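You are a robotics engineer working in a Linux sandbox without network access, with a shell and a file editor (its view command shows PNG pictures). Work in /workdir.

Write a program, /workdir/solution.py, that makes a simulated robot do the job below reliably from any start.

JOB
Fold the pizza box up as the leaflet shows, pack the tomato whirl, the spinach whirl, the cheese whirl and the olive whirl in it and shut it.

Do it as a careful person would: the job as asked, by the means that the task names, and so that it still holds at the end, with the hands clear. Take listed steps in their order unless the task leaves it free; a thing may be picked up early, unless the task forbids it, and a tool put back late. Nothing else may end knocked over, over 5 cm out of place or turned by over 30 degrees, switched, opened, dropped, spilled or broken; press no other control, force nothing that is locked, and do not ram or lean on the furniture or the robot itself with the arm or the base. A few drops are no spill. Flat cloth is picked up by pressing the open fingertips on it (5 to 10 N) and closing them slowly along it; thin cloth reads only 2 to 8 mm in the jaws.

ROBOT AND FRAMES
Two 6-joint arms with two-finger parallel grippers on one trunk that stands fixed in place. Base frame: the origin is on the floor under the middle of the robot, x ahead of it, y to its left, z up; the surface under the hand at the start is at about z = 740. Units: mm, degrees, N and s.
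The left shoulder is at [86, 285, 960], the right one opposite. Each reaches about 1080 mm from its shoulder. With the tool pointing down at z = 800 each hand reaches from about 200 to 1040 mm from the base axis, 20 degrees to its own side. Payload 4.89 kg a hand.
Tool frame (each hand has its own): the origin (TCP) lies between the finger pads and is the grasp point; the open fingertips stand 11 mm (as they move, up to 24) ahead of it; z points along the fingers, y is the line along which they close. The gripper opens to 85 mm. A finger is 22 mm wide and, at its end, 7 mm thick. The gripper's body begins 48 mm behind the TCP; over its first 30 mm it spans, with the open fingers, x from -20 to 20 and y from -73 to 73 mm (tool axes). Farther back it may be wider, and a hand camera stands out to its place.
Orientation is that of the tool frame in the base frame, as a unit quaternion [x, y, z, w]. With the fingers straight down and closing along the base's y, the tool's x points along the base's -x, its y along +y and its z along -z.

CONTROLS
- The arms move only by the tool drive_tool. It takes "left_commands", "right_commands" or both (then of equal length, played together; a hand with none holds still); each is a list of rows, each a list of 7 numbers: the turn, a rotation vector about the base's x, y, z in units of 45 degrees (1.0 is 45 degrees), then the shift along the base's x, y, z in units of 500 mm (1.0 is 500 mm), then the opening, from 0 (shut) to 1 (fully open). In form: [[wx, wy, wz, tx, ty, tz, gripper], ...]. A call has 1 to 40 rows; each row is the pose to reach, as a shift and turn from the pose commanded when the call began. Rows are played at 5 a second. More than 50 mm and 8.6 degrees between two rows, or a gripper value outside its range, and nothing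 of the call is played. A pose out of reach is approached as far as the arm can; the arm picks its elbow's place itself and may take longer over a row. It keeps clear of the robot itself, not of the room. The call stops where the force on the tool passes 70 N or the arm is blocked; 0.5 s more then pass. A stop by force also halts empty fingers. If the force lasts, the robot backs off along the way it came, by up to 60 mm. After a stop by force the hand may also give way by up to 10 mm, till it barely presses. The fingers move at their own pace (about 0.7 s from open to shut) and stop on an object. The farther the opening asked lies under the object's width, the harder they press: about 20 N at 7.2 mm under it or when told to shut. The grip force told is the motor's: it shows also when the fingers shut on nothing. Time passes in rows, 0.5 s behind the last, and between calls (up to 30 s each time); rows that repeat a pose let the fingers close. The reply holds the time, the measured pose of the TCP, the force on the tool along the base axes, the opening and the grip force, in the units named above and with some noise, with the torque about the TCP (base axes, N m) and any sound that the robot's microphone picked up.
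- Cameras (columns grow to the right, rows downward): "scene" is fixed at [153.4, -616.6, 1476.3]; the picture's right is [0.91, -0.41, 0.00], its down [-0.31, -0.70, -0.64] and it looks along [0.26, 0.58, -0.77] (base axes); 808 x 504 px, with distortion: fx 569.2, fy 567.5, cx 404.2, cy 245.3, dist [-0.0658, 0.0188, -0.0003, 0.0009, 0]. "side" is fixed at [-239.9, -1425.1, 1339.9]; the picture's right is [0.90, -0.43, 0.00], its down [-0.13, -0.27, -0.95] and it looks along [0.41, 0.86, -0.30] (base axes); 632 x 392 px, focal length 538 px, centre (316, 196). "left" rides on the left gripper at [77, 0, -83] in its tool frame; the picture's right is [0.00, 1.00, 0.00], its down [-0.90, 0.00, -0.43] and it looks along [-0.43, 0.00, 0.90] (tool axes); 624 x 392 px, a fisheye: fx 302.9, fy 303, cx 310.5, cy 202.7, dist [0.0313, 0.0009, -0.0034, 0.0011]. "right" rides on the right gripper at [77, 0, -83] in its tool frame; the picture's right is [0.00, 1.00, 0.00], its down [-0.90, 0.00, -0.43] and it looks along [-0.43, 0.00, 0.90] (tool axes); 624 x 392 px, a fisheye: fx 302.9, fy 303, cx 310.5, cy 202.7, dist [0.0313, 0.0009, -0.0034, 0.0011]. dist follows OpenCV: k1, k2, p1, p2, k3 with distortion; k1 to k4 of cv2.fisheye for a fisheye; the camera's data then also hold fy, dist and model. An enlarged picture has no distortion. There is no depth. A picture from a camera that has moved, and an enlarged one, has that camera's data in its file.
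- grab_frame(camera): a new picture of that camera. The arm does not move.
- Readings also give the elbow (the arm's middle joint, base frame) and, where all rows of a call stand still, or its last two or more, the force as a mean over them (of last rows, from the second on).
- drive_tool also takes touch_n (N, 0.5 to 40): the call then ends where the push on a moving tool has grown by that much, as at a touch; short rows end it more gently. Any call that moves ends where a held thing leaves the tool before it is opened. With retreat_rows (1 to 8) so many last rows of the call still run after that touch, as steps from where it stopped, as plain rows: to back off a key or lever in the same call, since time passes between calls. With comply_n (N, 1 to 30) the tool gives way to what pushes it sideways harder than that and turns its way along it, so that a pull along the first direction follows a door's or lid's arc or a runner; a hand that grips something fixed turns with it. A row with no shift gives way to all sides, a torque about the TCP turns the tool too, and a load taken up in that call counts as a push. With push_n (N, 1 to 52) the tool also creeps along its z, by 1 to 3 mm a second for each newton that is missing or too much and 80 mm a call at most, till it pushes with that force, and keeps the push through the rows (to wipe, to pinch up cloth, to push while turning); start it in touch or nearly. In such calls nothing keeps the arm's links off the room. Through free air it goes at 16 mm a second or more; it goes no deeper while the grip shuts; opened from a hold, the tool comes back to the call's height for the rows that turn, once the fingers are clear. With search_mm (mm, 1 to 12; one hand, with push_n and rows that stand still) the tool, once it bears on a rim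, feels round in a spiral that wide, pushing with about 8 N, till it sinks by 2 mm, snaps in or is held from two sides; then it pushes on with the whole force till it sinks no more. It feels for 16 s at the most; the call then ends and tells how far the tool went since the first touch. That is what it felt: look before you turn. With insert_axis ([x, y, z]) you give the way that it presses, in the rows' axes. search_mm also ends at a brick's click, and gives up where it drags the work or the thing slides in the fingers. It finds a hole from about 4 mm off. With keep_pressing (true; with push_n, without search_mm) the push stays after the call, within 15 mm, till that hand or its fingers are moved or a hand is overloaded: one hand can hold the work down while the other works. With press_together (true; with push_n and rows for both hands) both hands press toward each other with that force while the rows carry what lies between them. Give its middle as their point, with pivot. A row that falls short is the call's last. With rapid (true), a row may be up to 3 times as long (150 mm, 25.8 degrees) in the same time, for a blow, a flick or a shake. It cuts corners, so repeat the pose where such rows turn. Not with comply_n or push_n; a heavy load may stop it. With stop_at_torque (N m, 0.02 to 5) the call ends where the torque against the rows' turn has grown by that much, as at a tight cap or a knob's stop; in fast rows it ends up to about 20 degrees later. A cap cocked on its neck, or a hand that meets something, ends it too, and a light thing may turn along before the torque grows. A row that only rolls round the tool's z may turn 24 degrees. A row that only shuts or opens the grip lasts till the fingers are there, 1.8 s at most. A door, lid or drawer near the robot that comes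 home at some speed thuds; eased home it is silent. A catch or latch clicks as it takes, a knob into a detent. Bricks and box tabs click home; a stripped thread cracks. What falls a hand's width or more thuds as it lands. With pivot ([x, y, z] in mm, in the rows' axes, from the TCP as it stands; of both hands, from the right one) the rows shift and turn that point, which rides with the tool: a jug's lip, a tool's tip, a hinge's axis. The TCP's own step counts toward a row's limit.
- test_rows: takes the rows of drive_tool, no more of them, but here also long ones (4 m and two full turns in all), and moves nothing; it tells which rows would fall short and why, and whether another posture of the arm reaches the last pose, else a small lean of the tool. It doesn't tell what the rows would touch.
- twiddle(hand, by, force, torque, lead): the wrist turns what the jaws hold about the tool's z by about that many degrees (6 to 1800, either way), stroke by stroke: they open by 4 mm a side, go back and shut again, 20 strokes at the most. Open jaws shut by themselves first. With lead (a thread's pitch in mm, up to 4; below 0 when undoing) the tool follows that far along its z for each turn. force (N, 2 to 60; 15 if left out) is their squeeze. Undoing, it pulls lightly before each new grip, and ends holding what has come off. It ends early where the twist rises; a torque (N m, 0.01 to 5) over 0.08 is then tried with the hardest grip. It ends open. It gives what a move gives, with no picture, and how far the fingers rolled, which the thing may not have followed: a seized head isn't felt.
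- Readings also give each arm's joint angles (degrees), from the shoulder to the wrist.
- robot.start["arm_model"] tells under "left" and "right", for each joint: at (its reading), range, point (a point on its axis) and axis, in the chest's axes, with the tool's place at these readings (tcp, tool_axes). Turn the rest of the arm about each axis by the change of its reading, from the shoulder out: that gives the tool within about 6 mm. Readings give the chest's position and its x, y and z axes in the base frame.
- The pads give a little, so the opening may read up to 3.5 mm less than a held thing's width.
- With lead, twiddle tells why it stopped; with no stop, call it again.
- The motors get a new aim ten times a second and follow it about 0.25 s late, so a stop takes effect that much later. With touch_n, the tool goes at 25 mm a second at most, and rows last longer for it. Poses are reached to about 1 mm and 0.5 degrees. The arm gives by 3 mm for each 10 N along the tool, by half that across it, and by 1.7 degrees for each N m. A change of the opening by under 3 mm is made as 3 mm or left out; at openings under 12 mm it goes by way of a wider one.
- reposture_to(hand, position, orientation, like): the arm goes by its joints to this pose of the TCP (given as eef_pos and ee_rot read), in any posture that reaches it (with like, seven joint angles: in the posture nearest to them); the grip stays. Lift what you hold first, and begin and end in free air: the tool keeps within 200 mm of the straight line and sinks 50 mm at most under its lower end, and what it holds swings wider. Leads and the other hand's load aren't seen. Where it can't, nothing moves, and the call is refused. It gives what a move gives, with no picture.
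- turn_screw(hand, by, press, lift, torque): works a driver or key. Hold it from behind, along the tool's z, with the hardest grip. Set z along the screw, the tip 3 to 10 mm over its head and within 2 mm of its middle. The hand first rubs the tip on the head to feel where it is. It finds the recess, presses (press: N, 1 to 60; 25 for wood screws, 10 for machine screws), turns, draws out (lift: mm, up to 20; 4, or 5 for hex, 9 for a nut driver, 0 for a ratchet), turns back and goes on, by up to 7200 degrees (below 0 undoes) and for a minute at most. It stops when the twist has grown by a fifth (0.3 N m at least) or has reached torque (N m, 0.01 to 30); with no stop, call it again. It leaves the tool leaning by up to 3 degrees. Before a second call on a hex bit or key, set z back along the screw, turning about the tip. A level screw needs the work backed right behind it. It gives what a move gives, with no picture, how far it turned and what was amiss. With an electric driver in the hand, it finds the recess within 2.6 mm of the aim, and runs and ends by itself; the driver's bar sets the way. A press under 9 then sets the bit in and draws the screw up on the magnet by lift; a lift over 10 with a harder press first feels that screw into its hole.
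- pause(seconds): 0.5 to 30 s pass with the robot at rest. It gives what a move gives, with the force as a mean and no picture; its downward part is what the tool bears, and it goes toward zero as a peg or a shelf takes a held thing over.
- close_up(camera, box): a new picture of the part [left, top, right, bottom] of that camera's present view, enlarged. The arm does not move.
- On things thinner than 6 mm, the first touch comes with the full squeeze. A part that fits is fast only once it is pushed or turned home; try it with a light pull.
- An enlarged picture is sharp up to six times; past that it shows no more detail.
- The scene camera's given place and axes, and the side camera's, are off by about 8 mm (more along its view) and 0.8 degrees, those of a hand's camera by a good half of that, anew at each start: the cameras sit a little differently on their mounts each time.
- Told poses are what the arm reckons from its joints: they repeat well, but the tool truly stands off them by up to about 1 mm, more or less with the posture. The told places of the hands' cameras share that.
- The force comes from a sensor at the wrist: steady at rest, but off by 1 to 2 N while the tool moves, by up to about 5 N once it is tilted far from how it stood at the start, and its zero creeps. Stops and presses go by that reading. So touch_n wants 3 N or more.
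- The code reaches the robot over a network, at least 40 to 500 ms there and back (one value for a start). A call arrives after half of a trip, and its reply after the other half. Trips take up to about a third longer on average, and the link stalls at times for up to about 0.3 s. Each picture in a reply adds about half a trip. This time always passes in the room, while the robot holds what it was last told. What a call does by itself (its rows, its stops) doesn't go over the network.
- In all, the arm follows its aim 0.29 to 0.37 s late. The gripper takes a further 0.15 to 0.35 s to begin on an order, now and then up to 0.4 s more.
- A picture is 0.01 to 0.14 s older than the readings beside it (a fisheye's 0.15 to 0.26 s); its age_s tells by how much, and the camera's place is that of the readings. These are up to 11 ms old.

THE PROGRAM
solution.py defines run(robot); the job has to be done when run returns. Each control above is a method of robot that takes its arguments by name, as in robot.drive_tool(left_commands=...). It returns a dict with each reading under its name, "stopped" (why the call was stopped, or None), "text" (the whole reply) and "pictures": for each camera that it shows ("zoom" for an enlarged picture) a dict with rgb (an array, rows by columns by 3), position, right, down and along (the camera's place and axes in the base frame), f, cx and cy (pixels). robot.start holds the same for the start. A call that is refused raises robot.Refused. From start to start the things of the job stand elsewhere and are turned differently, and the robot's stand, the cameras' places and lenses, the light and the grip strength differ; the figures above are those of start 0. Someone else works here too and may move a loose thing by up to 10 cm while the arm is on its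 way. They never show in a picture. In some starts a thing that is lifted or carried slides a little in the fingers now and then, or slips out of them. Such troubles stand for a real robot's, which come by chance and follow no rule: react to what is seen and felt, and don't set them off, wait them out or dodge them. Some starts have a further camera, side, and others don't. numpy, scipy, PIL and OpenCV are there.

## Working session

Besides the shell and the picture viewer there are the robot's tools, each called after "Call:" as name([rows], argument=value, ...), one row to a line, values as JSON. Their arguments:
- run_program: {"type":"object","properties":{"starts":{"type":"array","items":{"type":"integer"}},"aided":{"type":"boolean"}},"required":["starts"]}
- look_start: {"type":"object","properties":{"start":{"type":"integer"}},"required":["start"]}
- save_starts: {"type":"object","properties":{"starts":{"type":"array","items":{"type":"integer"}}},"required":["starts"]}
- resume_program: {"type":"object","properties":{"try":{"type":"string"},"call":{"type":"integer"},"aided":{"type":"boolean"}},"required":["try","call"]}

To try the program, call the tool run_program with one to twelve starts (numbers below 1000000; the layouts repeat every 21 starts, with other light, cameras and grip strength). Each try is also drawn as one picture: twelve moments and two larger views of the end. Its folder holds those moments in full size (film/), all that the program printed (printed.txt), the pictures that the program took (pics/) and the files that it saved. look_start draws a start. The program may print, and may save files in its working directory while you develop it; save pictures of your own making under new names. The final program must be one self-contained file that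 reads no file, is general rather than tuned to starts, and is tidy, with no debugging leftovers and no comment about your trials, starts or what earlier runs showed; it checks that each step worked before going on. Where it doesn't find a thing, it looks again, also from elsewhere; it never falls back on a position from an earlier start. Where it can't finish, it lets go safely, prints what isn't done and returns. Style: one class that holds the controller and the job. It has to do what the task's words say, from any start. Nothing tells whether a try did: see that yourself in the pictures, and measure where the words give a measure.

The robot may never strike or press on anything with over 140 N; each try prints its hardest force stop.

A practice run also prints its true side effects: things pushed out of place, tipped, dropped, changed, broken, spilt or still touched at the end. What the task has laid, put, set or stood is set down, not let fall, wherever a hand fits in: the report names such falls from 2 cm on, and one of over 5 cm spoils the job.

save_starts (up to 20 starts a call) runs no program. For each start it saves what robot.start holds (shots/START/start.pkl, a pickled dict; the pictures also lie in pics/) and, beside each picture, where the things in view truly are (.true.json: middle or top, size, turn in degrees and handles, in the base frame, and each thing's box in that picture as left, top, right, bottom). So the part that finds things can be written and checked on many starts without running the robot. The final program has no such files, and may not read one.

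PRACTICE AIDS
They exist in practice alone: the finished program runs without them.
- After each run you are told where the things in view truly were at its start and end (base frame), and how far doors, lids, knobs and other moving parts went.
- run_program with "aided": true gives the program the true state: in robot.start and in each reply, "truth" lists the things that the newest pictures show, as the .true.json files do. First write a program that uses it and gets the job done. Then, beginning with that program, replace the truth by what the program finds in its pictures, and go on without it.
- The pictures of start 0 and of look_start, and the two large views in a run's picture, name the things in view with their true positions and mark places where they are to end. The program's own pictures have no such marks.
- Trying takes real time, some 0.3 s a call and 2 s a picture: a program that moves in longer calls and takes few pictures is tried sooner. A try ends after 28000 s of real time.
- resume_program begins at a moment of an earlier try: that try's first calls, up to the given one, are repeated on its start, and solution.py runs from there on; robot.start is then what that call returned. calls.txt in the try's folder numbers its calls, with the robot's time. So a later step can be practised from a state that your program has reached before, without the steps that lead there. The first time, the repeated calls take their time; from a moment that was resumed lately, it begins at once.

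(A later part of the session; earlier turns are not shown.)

Call:
run_program(starts=[0,7,18], aided=true)

```text
start 0: the program crashed; ended at 46 s after 19 calls; force stops 0; side effects: pizza box front is still touched; picture: runs/048_start0/film.png
truly, at the start (base frame, mm): pizza box middle [422.0, -52.0, 741.0], turned 170.0 degrees; tomato whirl middle [551.0, 178.0, 761.0], turned -112.0 degrees; pizza box inside top [422.0, -54.0, 743.0], turned 170.0 degrees; spinach whirl middle [583.0, 257.0, 761.0], turned -42.0 degrees; cheese whirl middle [468.0, 212.0, 761.0], turned 28.0 degrees; olive whirl middle [500.0, 291.0, 761.0], turned 98.0 degrees; cooling board middle [525.0, 234.0, 745.0], turned -112.0 degrees; box leaflet middle [753.0, 12.0, 873.0], turned -91.0 degrees; pizza box left side middle [526.0, -71.0, 741.0], turned to 0.0 degrees (shut 90.0, open 0.0); pizza box left front ear middle [546.0, 39.0, 741.0], turned to -0.0 degrees (shut 90.0, open 0.0); pizza box left back ear middle [506.0, -180.0, 741.0], turned to 0.0 degrees (shut 90.0, open 0.0); pizza box front wall middle [442.0, 57.0, 741.0], turned to -0.0 degrees (shut 90.0, open 0.0); pizza box wall top middle [447.0, 84.0, 741.0], turned to -0.0 degrees (shut 90.0, open 0.0); pizza box inner wall middle [452.0, 110.0, 741.0], turned to 0.0 degrees (shut 90.0, open 0.0); pizza box back wall middle [402.0, -161.0, 741.0], turned to -0.0 degrees (shut 90.0, open 0.0); pizza box right side middle [318.0, -33.0, 741.0], turned to 0.0 degrees (shut 90.0, open 0.0)
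truly, at the end (base frame, mm): pizza box middle [422.0, -52.0, 741.0], turned 170.0 degrees; tomato whirl middle [551.0, 178.0, 761.0], turned -112.0 degrees; pizza box inside top [422.0, -54.0, 743.0], turned 170.0 degrees; spinach whirl middle [583.0, 257.0, 761.0], turned -42.0 degrees; cheese whirl middle [468.0, 212.0, 761.0], turned 28.0 degrees; olive whirl middle [500.0, 291.0, 761.0], turned 98.0 degrees; pizza box front wall middle [442.0, 57.0, 741.0], turned to -0.0 degrees (shut 90.0, open 0.0); pizza box wall top middle [447.0, 84.0, 741.0], turned to 0.1 degrees (shut 90.0, open 0.0); pizza box lid middle [383.0, -265.0, 742.0], turned to 0.0 degrees (shut 90.0, open 0.0); pizza box inner wall middle [452.0, 110.0, 742.0], turned to 0.0 degrees (shut 90.0, open 0.0); pizza box right lid wing middle [289.0, -251.0, 741.0], turned to 0.0 degrees (shut 90.0, open 0.0); pizza box right front ear middle [339.0, 77.0, 741.0], turned to 0.0 degrees (shut 90.0, open 0.0); pizza box lid flap middle [365.0, -364.0, 742.0], turned to -0.0 degrees (shut 90.0, open 0.0); pizza box right side middle [318.0, -33.0, 741.0], turned to 0.0 degrees (shut 90.0, open 0.0); pizza box left lid wing middle [477.0, -285.0, 742.0], turned to -0.0 degrees (shut 90.0, open 0.0); pizza box left front ear middle [546.0, 39.0, 741.0], turned to 0.0 degrees (shut 90.0, open 0.0)
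truly, parts that move: pizza box left side turns from 90 (shut) to 0 (open) degrees: 0 at the start, 0 to 0 on the way, 0 at the end; pizza box left front ear turns from 90 (shut) to 0 (open) degrees: -0 at the start, -0 to -0 on the way, 0 at the end; pizza box left back ear turns from 90 (shut) to 0 (open) degrees: 0 at the start, 0 to 0 on the way, 0 at the end; pizza box front wall turns from 90 (shut) to 0 (open) degrees: -0 at the start, -0 to -0 on the way, -0 at the end; pizza box wall top turns from 90 (shut) to 0 (open) degrees: -0 at the start, -0 to 0.1 on the way, 0.1 at the end; pizza box inner wall turns from 90 (shut) to 0 (open) degrees: 0 at the start, 0 to 0 on the way, 0 at the end; pizza box back wall turns from 90 (shut) to 0 (open) degrees: -0 at the start, -0 to -0 on the way, -0 at the end; pizza box right side turns from 90 (shut) to 0 (open) degrees: 0 at the start, 0 to 0 on the way, 0 at the end
 fit#9 0.99 [422.3 -52.2 -10.7] err [-0.   0.2 -0.5]  t21
 whirls#11 cheese [ 1.2 -2.6] olive [ 2.2 -0.6] tomato [ 3.7 -4.6]
 whirls#13 cheese [ 4.4 -6.7] tomato [ 5.4 -7.2] olive [ 2.4 -1.7]
 whirls#15 olive [ 1.6 -1.4] cheese [-0.9 -1.9] spinach [ 1.1 -1.9] tomato [ 1.6 -5.4]
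edge [  0.  279.8] place [404.8 -82.2   0. ] mounts [-4.4 -3.1  2.  -0.5 -0.2  0.6] [-0.   0.7 -2.2 -0.6 -0.   0. ]
STEP drag #15 left_swing=0 right_swing=0 t34
 fit#18 0.96 [421.6 -53.1 -10.7] err [-0.7 -0.9 -0.4]  t43
   >> right hand out of reach, approached as far as the arm can: row 8 (row 8: the arm would meet the robot's body; short by 6.0 mm and 0.0 degrees)
  #19 l [-0.7 -0.1  0.3] [-4.   0.2 16.6] r [-0.6  0.4  1.6] [ 0.4 -0.1  0.4]  [-0.7 -0.9 -0.4]
Traceback (most recent call last):
  File "solution.py", line 1145, in run
    job.survey(); job.seek_whirls(SPIRALS); job.drag_to(job.best_place(folding + closing))
                                            ~~~~~~~~~~~^^^^^^^^^^^^^^^^^^^^^^^^^^^^^^^^^^^
  File "solution.py", line 947, in drag_to
    self.play(down)
    ~~~~~~~~~^^^^^^
  File "solution.py", line 1110, in play
    super().play(*moves)
    ~~~~~~~~~~~~^^^^^^^^
  File "solution.py", line 293, in play
    self.go(move._replace(**ways))
    ~~~~~~~^^^^^^^^^^^^^^^^^^^^^^^
  File "solution.py", line 1117, in go
    super().go(move)
    ~~~~~~~~~~^^^^^^
  File "solution.py", line 268, in go
    raise Trouble(reply['stopped'] or f'the {short[0]} arm fell short')
<run_path>.Trouble: the right arm fell short

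start 7: the program crashed; ended at 389 s after 155 calls; force stops 0; side effects: none; picture: runs/048_start7/film.png
truly, at the start (base frame, mm): pizza box middle [703.0, -394.0, 741.0], turned 155.0 degrees; tomato whirl middle [935.0, -159.0, 761.0], turned -77.0 degrees; pizza box inside top [702.0, -396.0, 743.0], turned 155.0 degrees; spinach whirl middle [915.0, -75.0, 761.0], turned -7.0 degrees; cheese whirl middle [847.0, -180.0, 761.0], turned 63.0 degrees; olive whirl middle [827.0, -96.0, 761.0], turned 133.0 degrees; pizza box right back ear middle [560.0, -449.0, 741.0], turned to 0.0 degrees (shut 90.0, open 0.0); pizza box right side middle [607.0, -349.0, 741.0], turned to 0.0 degrees (shut 90.0, open 0.0); pizza box right lid wing middle [522.0, -552.0, 741.0], turned to 0.0 degrees (shut 90.0, open 0.0); pizza box back wall middle [655.0, -495.0, 741.0], turned to -0.0 degrees (shut 90.0, open 0.0); pizza box lid middle [610.0, -590.0, 741.0], turned to 0.0 degrees (shut 90.0, open 0.0); pizza box right front ear middle [655.0, -248.0, 741.0], turned to -0.0 degrees (shut 90.0, open 0.0); pizza box left back ear middle [751.0, -539.0, 741.0], turned to 0.0 degrees (shut 90.0, open 0.0); pizza box lid flap middle [567.0, -681.0, 741.0], turned to 0.0 degrees (shut 90.0, open 0.0); pizza box front wall middle [750.0, -294.0, 741.0], turned to -0.0 degrees (shut 90.0, open 0.0); pizza box left lid wing middle [695.0, -634.0, 741.0], turned to 0.0 degrees (shut 90.0, open 0.0)
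truly, at the end (base frame, mm): pizza box middle [618.0, -284.0, 741.0], turned 140.0 degrees; tomato whirl middle [935.0, -159.0, 761.0], turned -77.0 degrees; pizza box inside top [617.0, -286.0, 743.0], turned 140.0 degrees; spinach whirl middle [915.0, -75.0, 761.0], turned -7.0 degrees; cheese whirl middle [847.0, -180.0, 761.0], turned 63.0 degrees; olive whirl middle [827.0, -96.0, 761.0], turned 133.0 degrees; pizza box inner wall middle [692.0, -196.0, 798.0], turned to 58.2 degrees (shut 90.0, open 0.0); pizza box right front ear middle [630.0, -182.0, 770.0], turned to 84.1 degrees (shut 90.0, open 0.0); pizza box wall top middle [699.0, -188.0, 775.0], turned to 21.7 degrees (shut 90.0, open 0.0); pizza box right side middle [553.0, -230.0, 765.0], turned to 81.0 degrees (shut 90.0, open 0.0); pizza box front wall middle [686.0, -204.0, 757.0], turned to 39.1 degrees (shut 90.0, open 0.0); pizza box lid middle [479.0, -450.0, 741.0], turned to -0.0 degrees (shut 90.0, open 0.0); pizza box left front ear middle [718.0, -253.0, 769.0], turned to 81.4 degrees (shut 90.0, open 0.0); pizza box right back ear middle [521.0, -309.0, 769.0], turned to 95.4 degrees (shut 90.0, open 0.0); pizza box right lid wing middle [404.0, -391.0, 742.0], turned to 0.2 degrees (shut 90.0, open 0.0); pizza box back wall middle [547.0, -369.0, 741.0], turned to -0.0 degrees (shut 90.0, open 0.0)
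truly, parts that move: pizza box right back ear turns from 90 (shut) to 0 (open) degrees: 0 at the start, -10 to 162.9 on the way, 95.4 at the end; pizza box right side turns from 90 (shut) to 0 (open) degrees: 0 at the start, 0 to 139.3 on the way, 81 at the end; pizza box right lid wing turns from 90 (shut) to 0 (open) degrees: 0 at the start, 0 to 0.3 on the way, 0.2 at the end; pizza box back wall turns from 90 (shut) to 0 (open) degrees: -0 at the start, -0.3 to 0.5 on the way, -0 at the end; pizza box lid turns from 90 (shut) to 0 (open) degrees: 0 at the start, -0.5 to 0.3 on the way, -0 at the end; pizza box right front ear turns from 90 (shut) to 0 (open) degrees: -0 at the start, -10 to 143.9 on the way, 84.1 at the end; pizza box left back ear turns from 90 (shut) to 0 (open) degrees: 0 at the start, -8.3 to 158.6 on the way, 92.4 at the end; pizza box lid flap turns from 90 (shut) to 0 (open) degrees: 0 at the start, 0 to 0.3 on the way, 0.3 at the end
[-0.6  0.5  1.3]  [-0.2 -0.9 -0.4]
  #129 l [-0.2 -1.9 -2.6] [ 1.2 -0.2  0.2] fw=30 iw=64 [-18.2  -3.5   4.2]
  #130 l [-1.6 -3.4 -5.1] [-0.   0.2  2.6] r [-0.5  1.3 -3.9] [-0.6 -0.1  1.4] iw=68 [-18.4  -2.9   4.4]
  #131 l [ -2.3  -7.3 -10. ] [0.6 1.6 1.2] r [-0.2  5.7  1. ] [-1.4 -1.6  1.8] wt=25 iw=76 [-19.6  -2.1   4.6]
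  #132 l [ -4.9  -5.6 -17.2] [-1.7  7.  10.3] r [-0.4  4.3 -2.4] [ 1.4 -7.2 -9.5] fw=38 iw=71 [-19.6  -2.1   4.6]
  #133 l [ -4.4  -0.2 -21.2] [-0.5 -0.9  0.7] r [ 0.5 -0.  -0.1] [-0.2  0.7  0.5] fw=32 iw=75 [-19.2  -2.5   4.6]
inner wall: the left hand does not feel what it should
 fit#137 0.96 [ 598.1 -284.6  -35.1] err [-1.2 -0.7 -0.2] fw=41/39 wt=12/22 iw=65/58 fs=55/? ffe=86/81 fbe=91/? ns=82/82 nfe=83/84 nbe=89/96 t346
STEP inner wall #137 flank=near swing=0 t346
 fit#140 0.94 [ 597.7 -284.6  -35.1] err [-1.5 -0.6 -0.1] fw=41/39 wt=13/22 iw=66/58 fs=79/82 ffe=86/81 fbe=91/92 ns=83/82 nfe=84/84 nbe=89/96 t350
  #141 r [-1.3 -0.5 -0.4] [-2.   0.3 49.4]  [-1.7 -0.6  0. ]
 fit#143 0.82 [ 598.2 -284.7  -35.3] err [-1.3 -0.7 -0.1] fw=40/? wt=13/22 iw=66/58 fs=81/82 ffe=86/81 fbe=91/92 ns=82/82 nfe=84/84 nbe=89/96 t354
  #145 l [-0.5  0.3 -3.5] [-0.4 -1.   0.4] fw=50 ffe=81 [-1.2 -0.7 -0.2]
  #146 r [ 0.4 -0.1 -1.6] [ 0.3 -0.1  0.8]  [-0.4 -0.5 -0.3]
  #147 l [-0.4 -2.  -2.4] [ 0.7 -0.6  0.4] fw=30 iw=64 [-18.8  -1.7   4.2]
  #148 l [-1.2 -3.6 -5.1] [0.1 0.3 2.5] r [-1.1  1.2 -4.2] [-0.3  0.5  1.4] iw=68 [-19.2  -0.9   4.5]
  #149 l [ -2.3  -7.7 -10.3] [0.8 2.5 0.2] r [0.1 5.2 0.9] [-0.8 -3.2  0.9] wt=26 iw=76 [-20.2  -0.1   4.7]
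  #150 l [ -4.   -5.4 -17.1] [-1.5  7.1 10. ] r [ 0.3  4.5 -2.3] [ 0.8 -7.7 -8.2] fw=39 iw=70 [-20.2  -0.1   4.7]
  #151 l [ -4.1  -0.5 -22. ] [ 0.3 -1.   1.1] r [-0.1 -0.4 -0.9] [-0.3  0.1  0.6] fw=32 iw=76 [-19.4  -0.5   4.5]
inner wall: the left hand does not feel what it should
 fit#155 0.97 [ 616.7 -285.   -40.1] err [-1.7 -0.7 -0.2] fw=42/39 wt=9/22 iw=68/58 fs=80/? ffe=86/81 fbe=92/? ns=82/81 nfe=84/84 nbe=89/95 t388
Traceback (most recent call last):
  File "solution.py", line 1147, in run
    job.work(step)
    ~~~~~~~~^^^^^^
  File "solution.py", line 994, in work
    raise Trouble(f'{step.name}: it does not stay as it should')
<run_path>.Trouble: inner wall: it does not stay as it should

start 18: the program crashed; ended at 29 s after 12 calls; force stops 0; side effects: none; picture: runs/048_start18/film.png
truly, at the start (base frame, mm): pizza box middle [809.0, 62.0, 741.0], turned 166.0 degrees; tomato whirl middle [979.0, 296.0, 761.0], turned -96.0 degrees; pizza box inside top [809.0, 60.0, 743.0], turned 166.0 degrees; spinach whirl middle [988.0, 382.0, 761.0], turned -26.0 degrees; cheese whirl middle [889.0, 306.0, 761.0], turned 44.0 degrees; olive whirl middle [899.0, 392.0, 761.0], turned 114.0 degrees; pizza box right back ear middle [681.0, -21.0, 741.0], turned to 0.0 degrees (shut 90.0, open 0.0); pizza box right lid wing middle [665.0, -129.0, 741.0], turned to 0.0 degrees (shut 90.0, open 0.0); pizza box right side middle [707.0, 86.0, 741.0], turned to 0.0 degrees (shut 90.0, open 0.0); pizza box back wall middle [784.0, -46.0, 741.0], turned to -0.0 degrees (shut 90.0, open 0.0); pizza box lid middle [759.0, -149.0, 741.0], turned to 0.0 degrees (shut 90.0, open 0.0); pizza box lid flap middle [735.0, -247.0, 741.0], turned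 to 0.0 degrees (shut 90.0, open 0.0); pizza box right front ear middle [733.0, 196.0, 741.0], turned to -0.0 degrees (shut 90.0, open 0.0); pizza box left lid wing middle [851.0, -174.0, 741.0], turned to 0.0 degrees (shut 90.0, open 0.0); pizza box left back ear middle [886.0, -70.0, 741.0], turned to 0.0 degrees (shut 90.0, open 0.0); pizza box front wall middle [835.0, 169.0, 741.0], turned to -0.0 degrees (shut 90.0, open 0.0)
truly, at the end (base frame, mm): pizza box middle [809.0, 62.0, 741.0], turned 166.0 degrees; tomato whirl middle [979.0, 296.0, 761.0], turned -96.0 degrees; pizza box inside top [809.0, 60.0, 743.0], turned 166.0 degrees; spinach whirl middle [988.0, 382.0, 761.0], turned -26.0 degrees; cheese whirl middle [889.0, 306.0, 761.0], turned 44.0 degrees; olive whirl middle [899.0, 392.0, 761.0], turned 114.0 degrees; pizza box lid middle [759.0, -149.0, 741.0], turned to 0.0 degrees (shut 90.0, open 0.0); pizza box back wall middle [784.0, -46.0, 741.0], turned to -0.0 degrees (shut 90.0, open 0.0); pizza box right lid wing middle [665.0, -129.0, 741.0], turned to 0.0 degrees (shut 90.0, open 0.0); pizza box right back ear middle [681.0, -21.0, 741.0], turned to 0.0 degrees (shut 90.0, open 0.0); pizza box left lid wing middle [851.0, -174.0, 741.0], turned to 0.0 degrees (shut 90.0, open 0.0); pizza box left back ear middle [886.0, -70.0, 741.0], turned to 0.0 degrees (shut 90.0, open 0.0); pizza box lid flap middle [735.0, -247.0, 741.0], turned to 0.0 degrees (shut 90.0, open 0.0); cooling board middle [939.0, 344.0, 745.0], turned -96.0 degrees; pizza box right side middle [707.0, 86.0, 741.0], turned to 0.0 degrees (shut 90.0, open 0.0); pizza box left side middle [912.0, 37.0, 741.0], turned to 0.0 degrees (shut 90.0, open 0.0)
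truly, parts that move: pizza box right back ear turns from 90 (shut) to 0 (open) degrees: 0 at the start, 0 to 0 on the way, 0 at the end; pizza box right lid wing turns from 90 (shut) to 0 (open) degrees: 0 at the start, 0 to 0 on the way, 0 at the end; pizza box right side turns from 90 (shut) to 0 (open) degrees: 0 at the start, 0 to 0 on the way, 0 at the end; pizza box back wall turns from 90 (shut) to 0 (open) degrees: -0 at the start, -0 to -0 on the way, -0 at the end; pizza box lid turns from 90 (shut) to 0 (open) degrees: 0 at the start, 0 to 0 on the way, 0 at the end; pizza box lid flap turns from 90 (shut) to 0 (open) degrees: 0 at the start, 0 to 0 on the way, 0 at the end; pizza box right front ear turns from 90 (shut) to 0 (open) degrees: -0 at the start, -0 to -0 on the way, -0 at the end; pizza box left lid wing turns from 90 (shut) to 0 (open) degrees: 0 at the start, 0 to 0 on the way, 0 at the end
 fit#9 0.99 [809.5  62.4 -13.6] err [0.2 0.7 0.1]  t20
 whirls#11 cheese [ 1.5 -1.6] olive [ 0.5 -0.6] tomato [ 3.  -3.6]
   >> the left forearm leant on something, up to 22 N stopped in row 5 (left hand): the arm was blocked; the commanded pose is now the measured one
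Traceback (most recent call last):
  File "solution.py", line 1145, in run
    job.survey(); job.seek_whirls(SPIRALS); job.drag_to(job.best_place(folding + closing))
                  ~~~~~~~~~~~~~~~^^^^^^^^^
  File "solution.py", line 898, in seek_whirls
    self.travel(**{hand: self.lookout(hand, place, 150)})
    ~~~~~~~~~~~^^^^^^^^^^^^^^^^^^^^^^^^^^^^^^^^^^^^^^^^^^
  File "solution.py", line 378, in travel
    self.go(move)
    ~~~~~~~^^^^^^
  File "solution.py", line 1117, in go
    super().go(move)
    ~~~~~~~~~~^^^^^^
  File "solution.py", line 268, in go
    raise Trouble(reply['stopped'] or f'the {short[0]} arm fell short')
<run_path>.Trouble: stopped in row 5 (left hand): the arm was blocked; the commanded pose is now the measured one
```

```bash
cd /workdir; ls; cat build.sh res.sh; wc -l src/*
```

```text
__pycache__
build.sh
dev
last.sh
m.png
m_leaf.png
m_scene0.png
m_scene1.png
mk.sh
pics
r_a.png
r_b.png
r_c.png
res.sh
runs
shots
snap
solution.py
src
start0
#!/bin/bash
# ./build.sh -> final; ./build.sh dev [extra.py] -> with logging
cd /workdir
if [ "$1" = dev ]; then shift; cat src/[a-y]_*.py src/z_dev.py "$@" > solution.py; else cat src/[a-y]_*.py > solution.py; fi
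python3 -m py_compile solution.py && wc -l solution.py
#!/bin/bash
# ./res.sh RUN CALL extra.py : dev build that starts from the noted state of that call; extra.py defines go_on(job)
cd /workdir
python3 - "$1" "$2" > /tmp/state.py <<'PY'
import pickle, sys, base64
notes = pickle.load(open(f'runs/{sys.argv[1]}/notes.pkl', 'rb')); call = int(sys.argv[2])
assert call in notes, sorted(notes)
print(f'''
NOTE = {base64.b64encode(pickle.dumps(notes[call]))!r}
def run(robot):
    import pickle, base64
    n = pickle.loads(base64.b64decode(NOTE))
    class Shim:
        Refused = robot.Refused
        start = {{**n['reading'], 'time_s': 0}}
        def __getattr__(self, k): return getattr(robot, k)
    job = Dev(Shim()); job.calls = {call}
    job.state.update(n['state']); job.grey, job.whirls, job.table_edge, job.aimed = n['grey'], n['whirls'], n['edge'], n['aimed']
    job.stands = {{h: Way(*w) for h, w in n['stands'].items()}}; job.holder, job.hold = n['holder'], n['hold'] and Way(*n['hold'])
    job.truth = list(n['truth'].values()); job.seen_truth = {{}}
    job.steps = {{s.name: s for s in job.folding_steps() + job.closing_steps()}}
    go_on(job)
''')
PY
./build.sh dev $3 /tmp/state.py
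  161 src/a_head.py
  135 src/b_class.py
  100 src/c_plan.py
  151 src/d_vision.py
   61 src/d_wfind.py
  238 src/e_steps.py
  198 src/f_job.py
   97 src/z_dev.py
 1141 total
```

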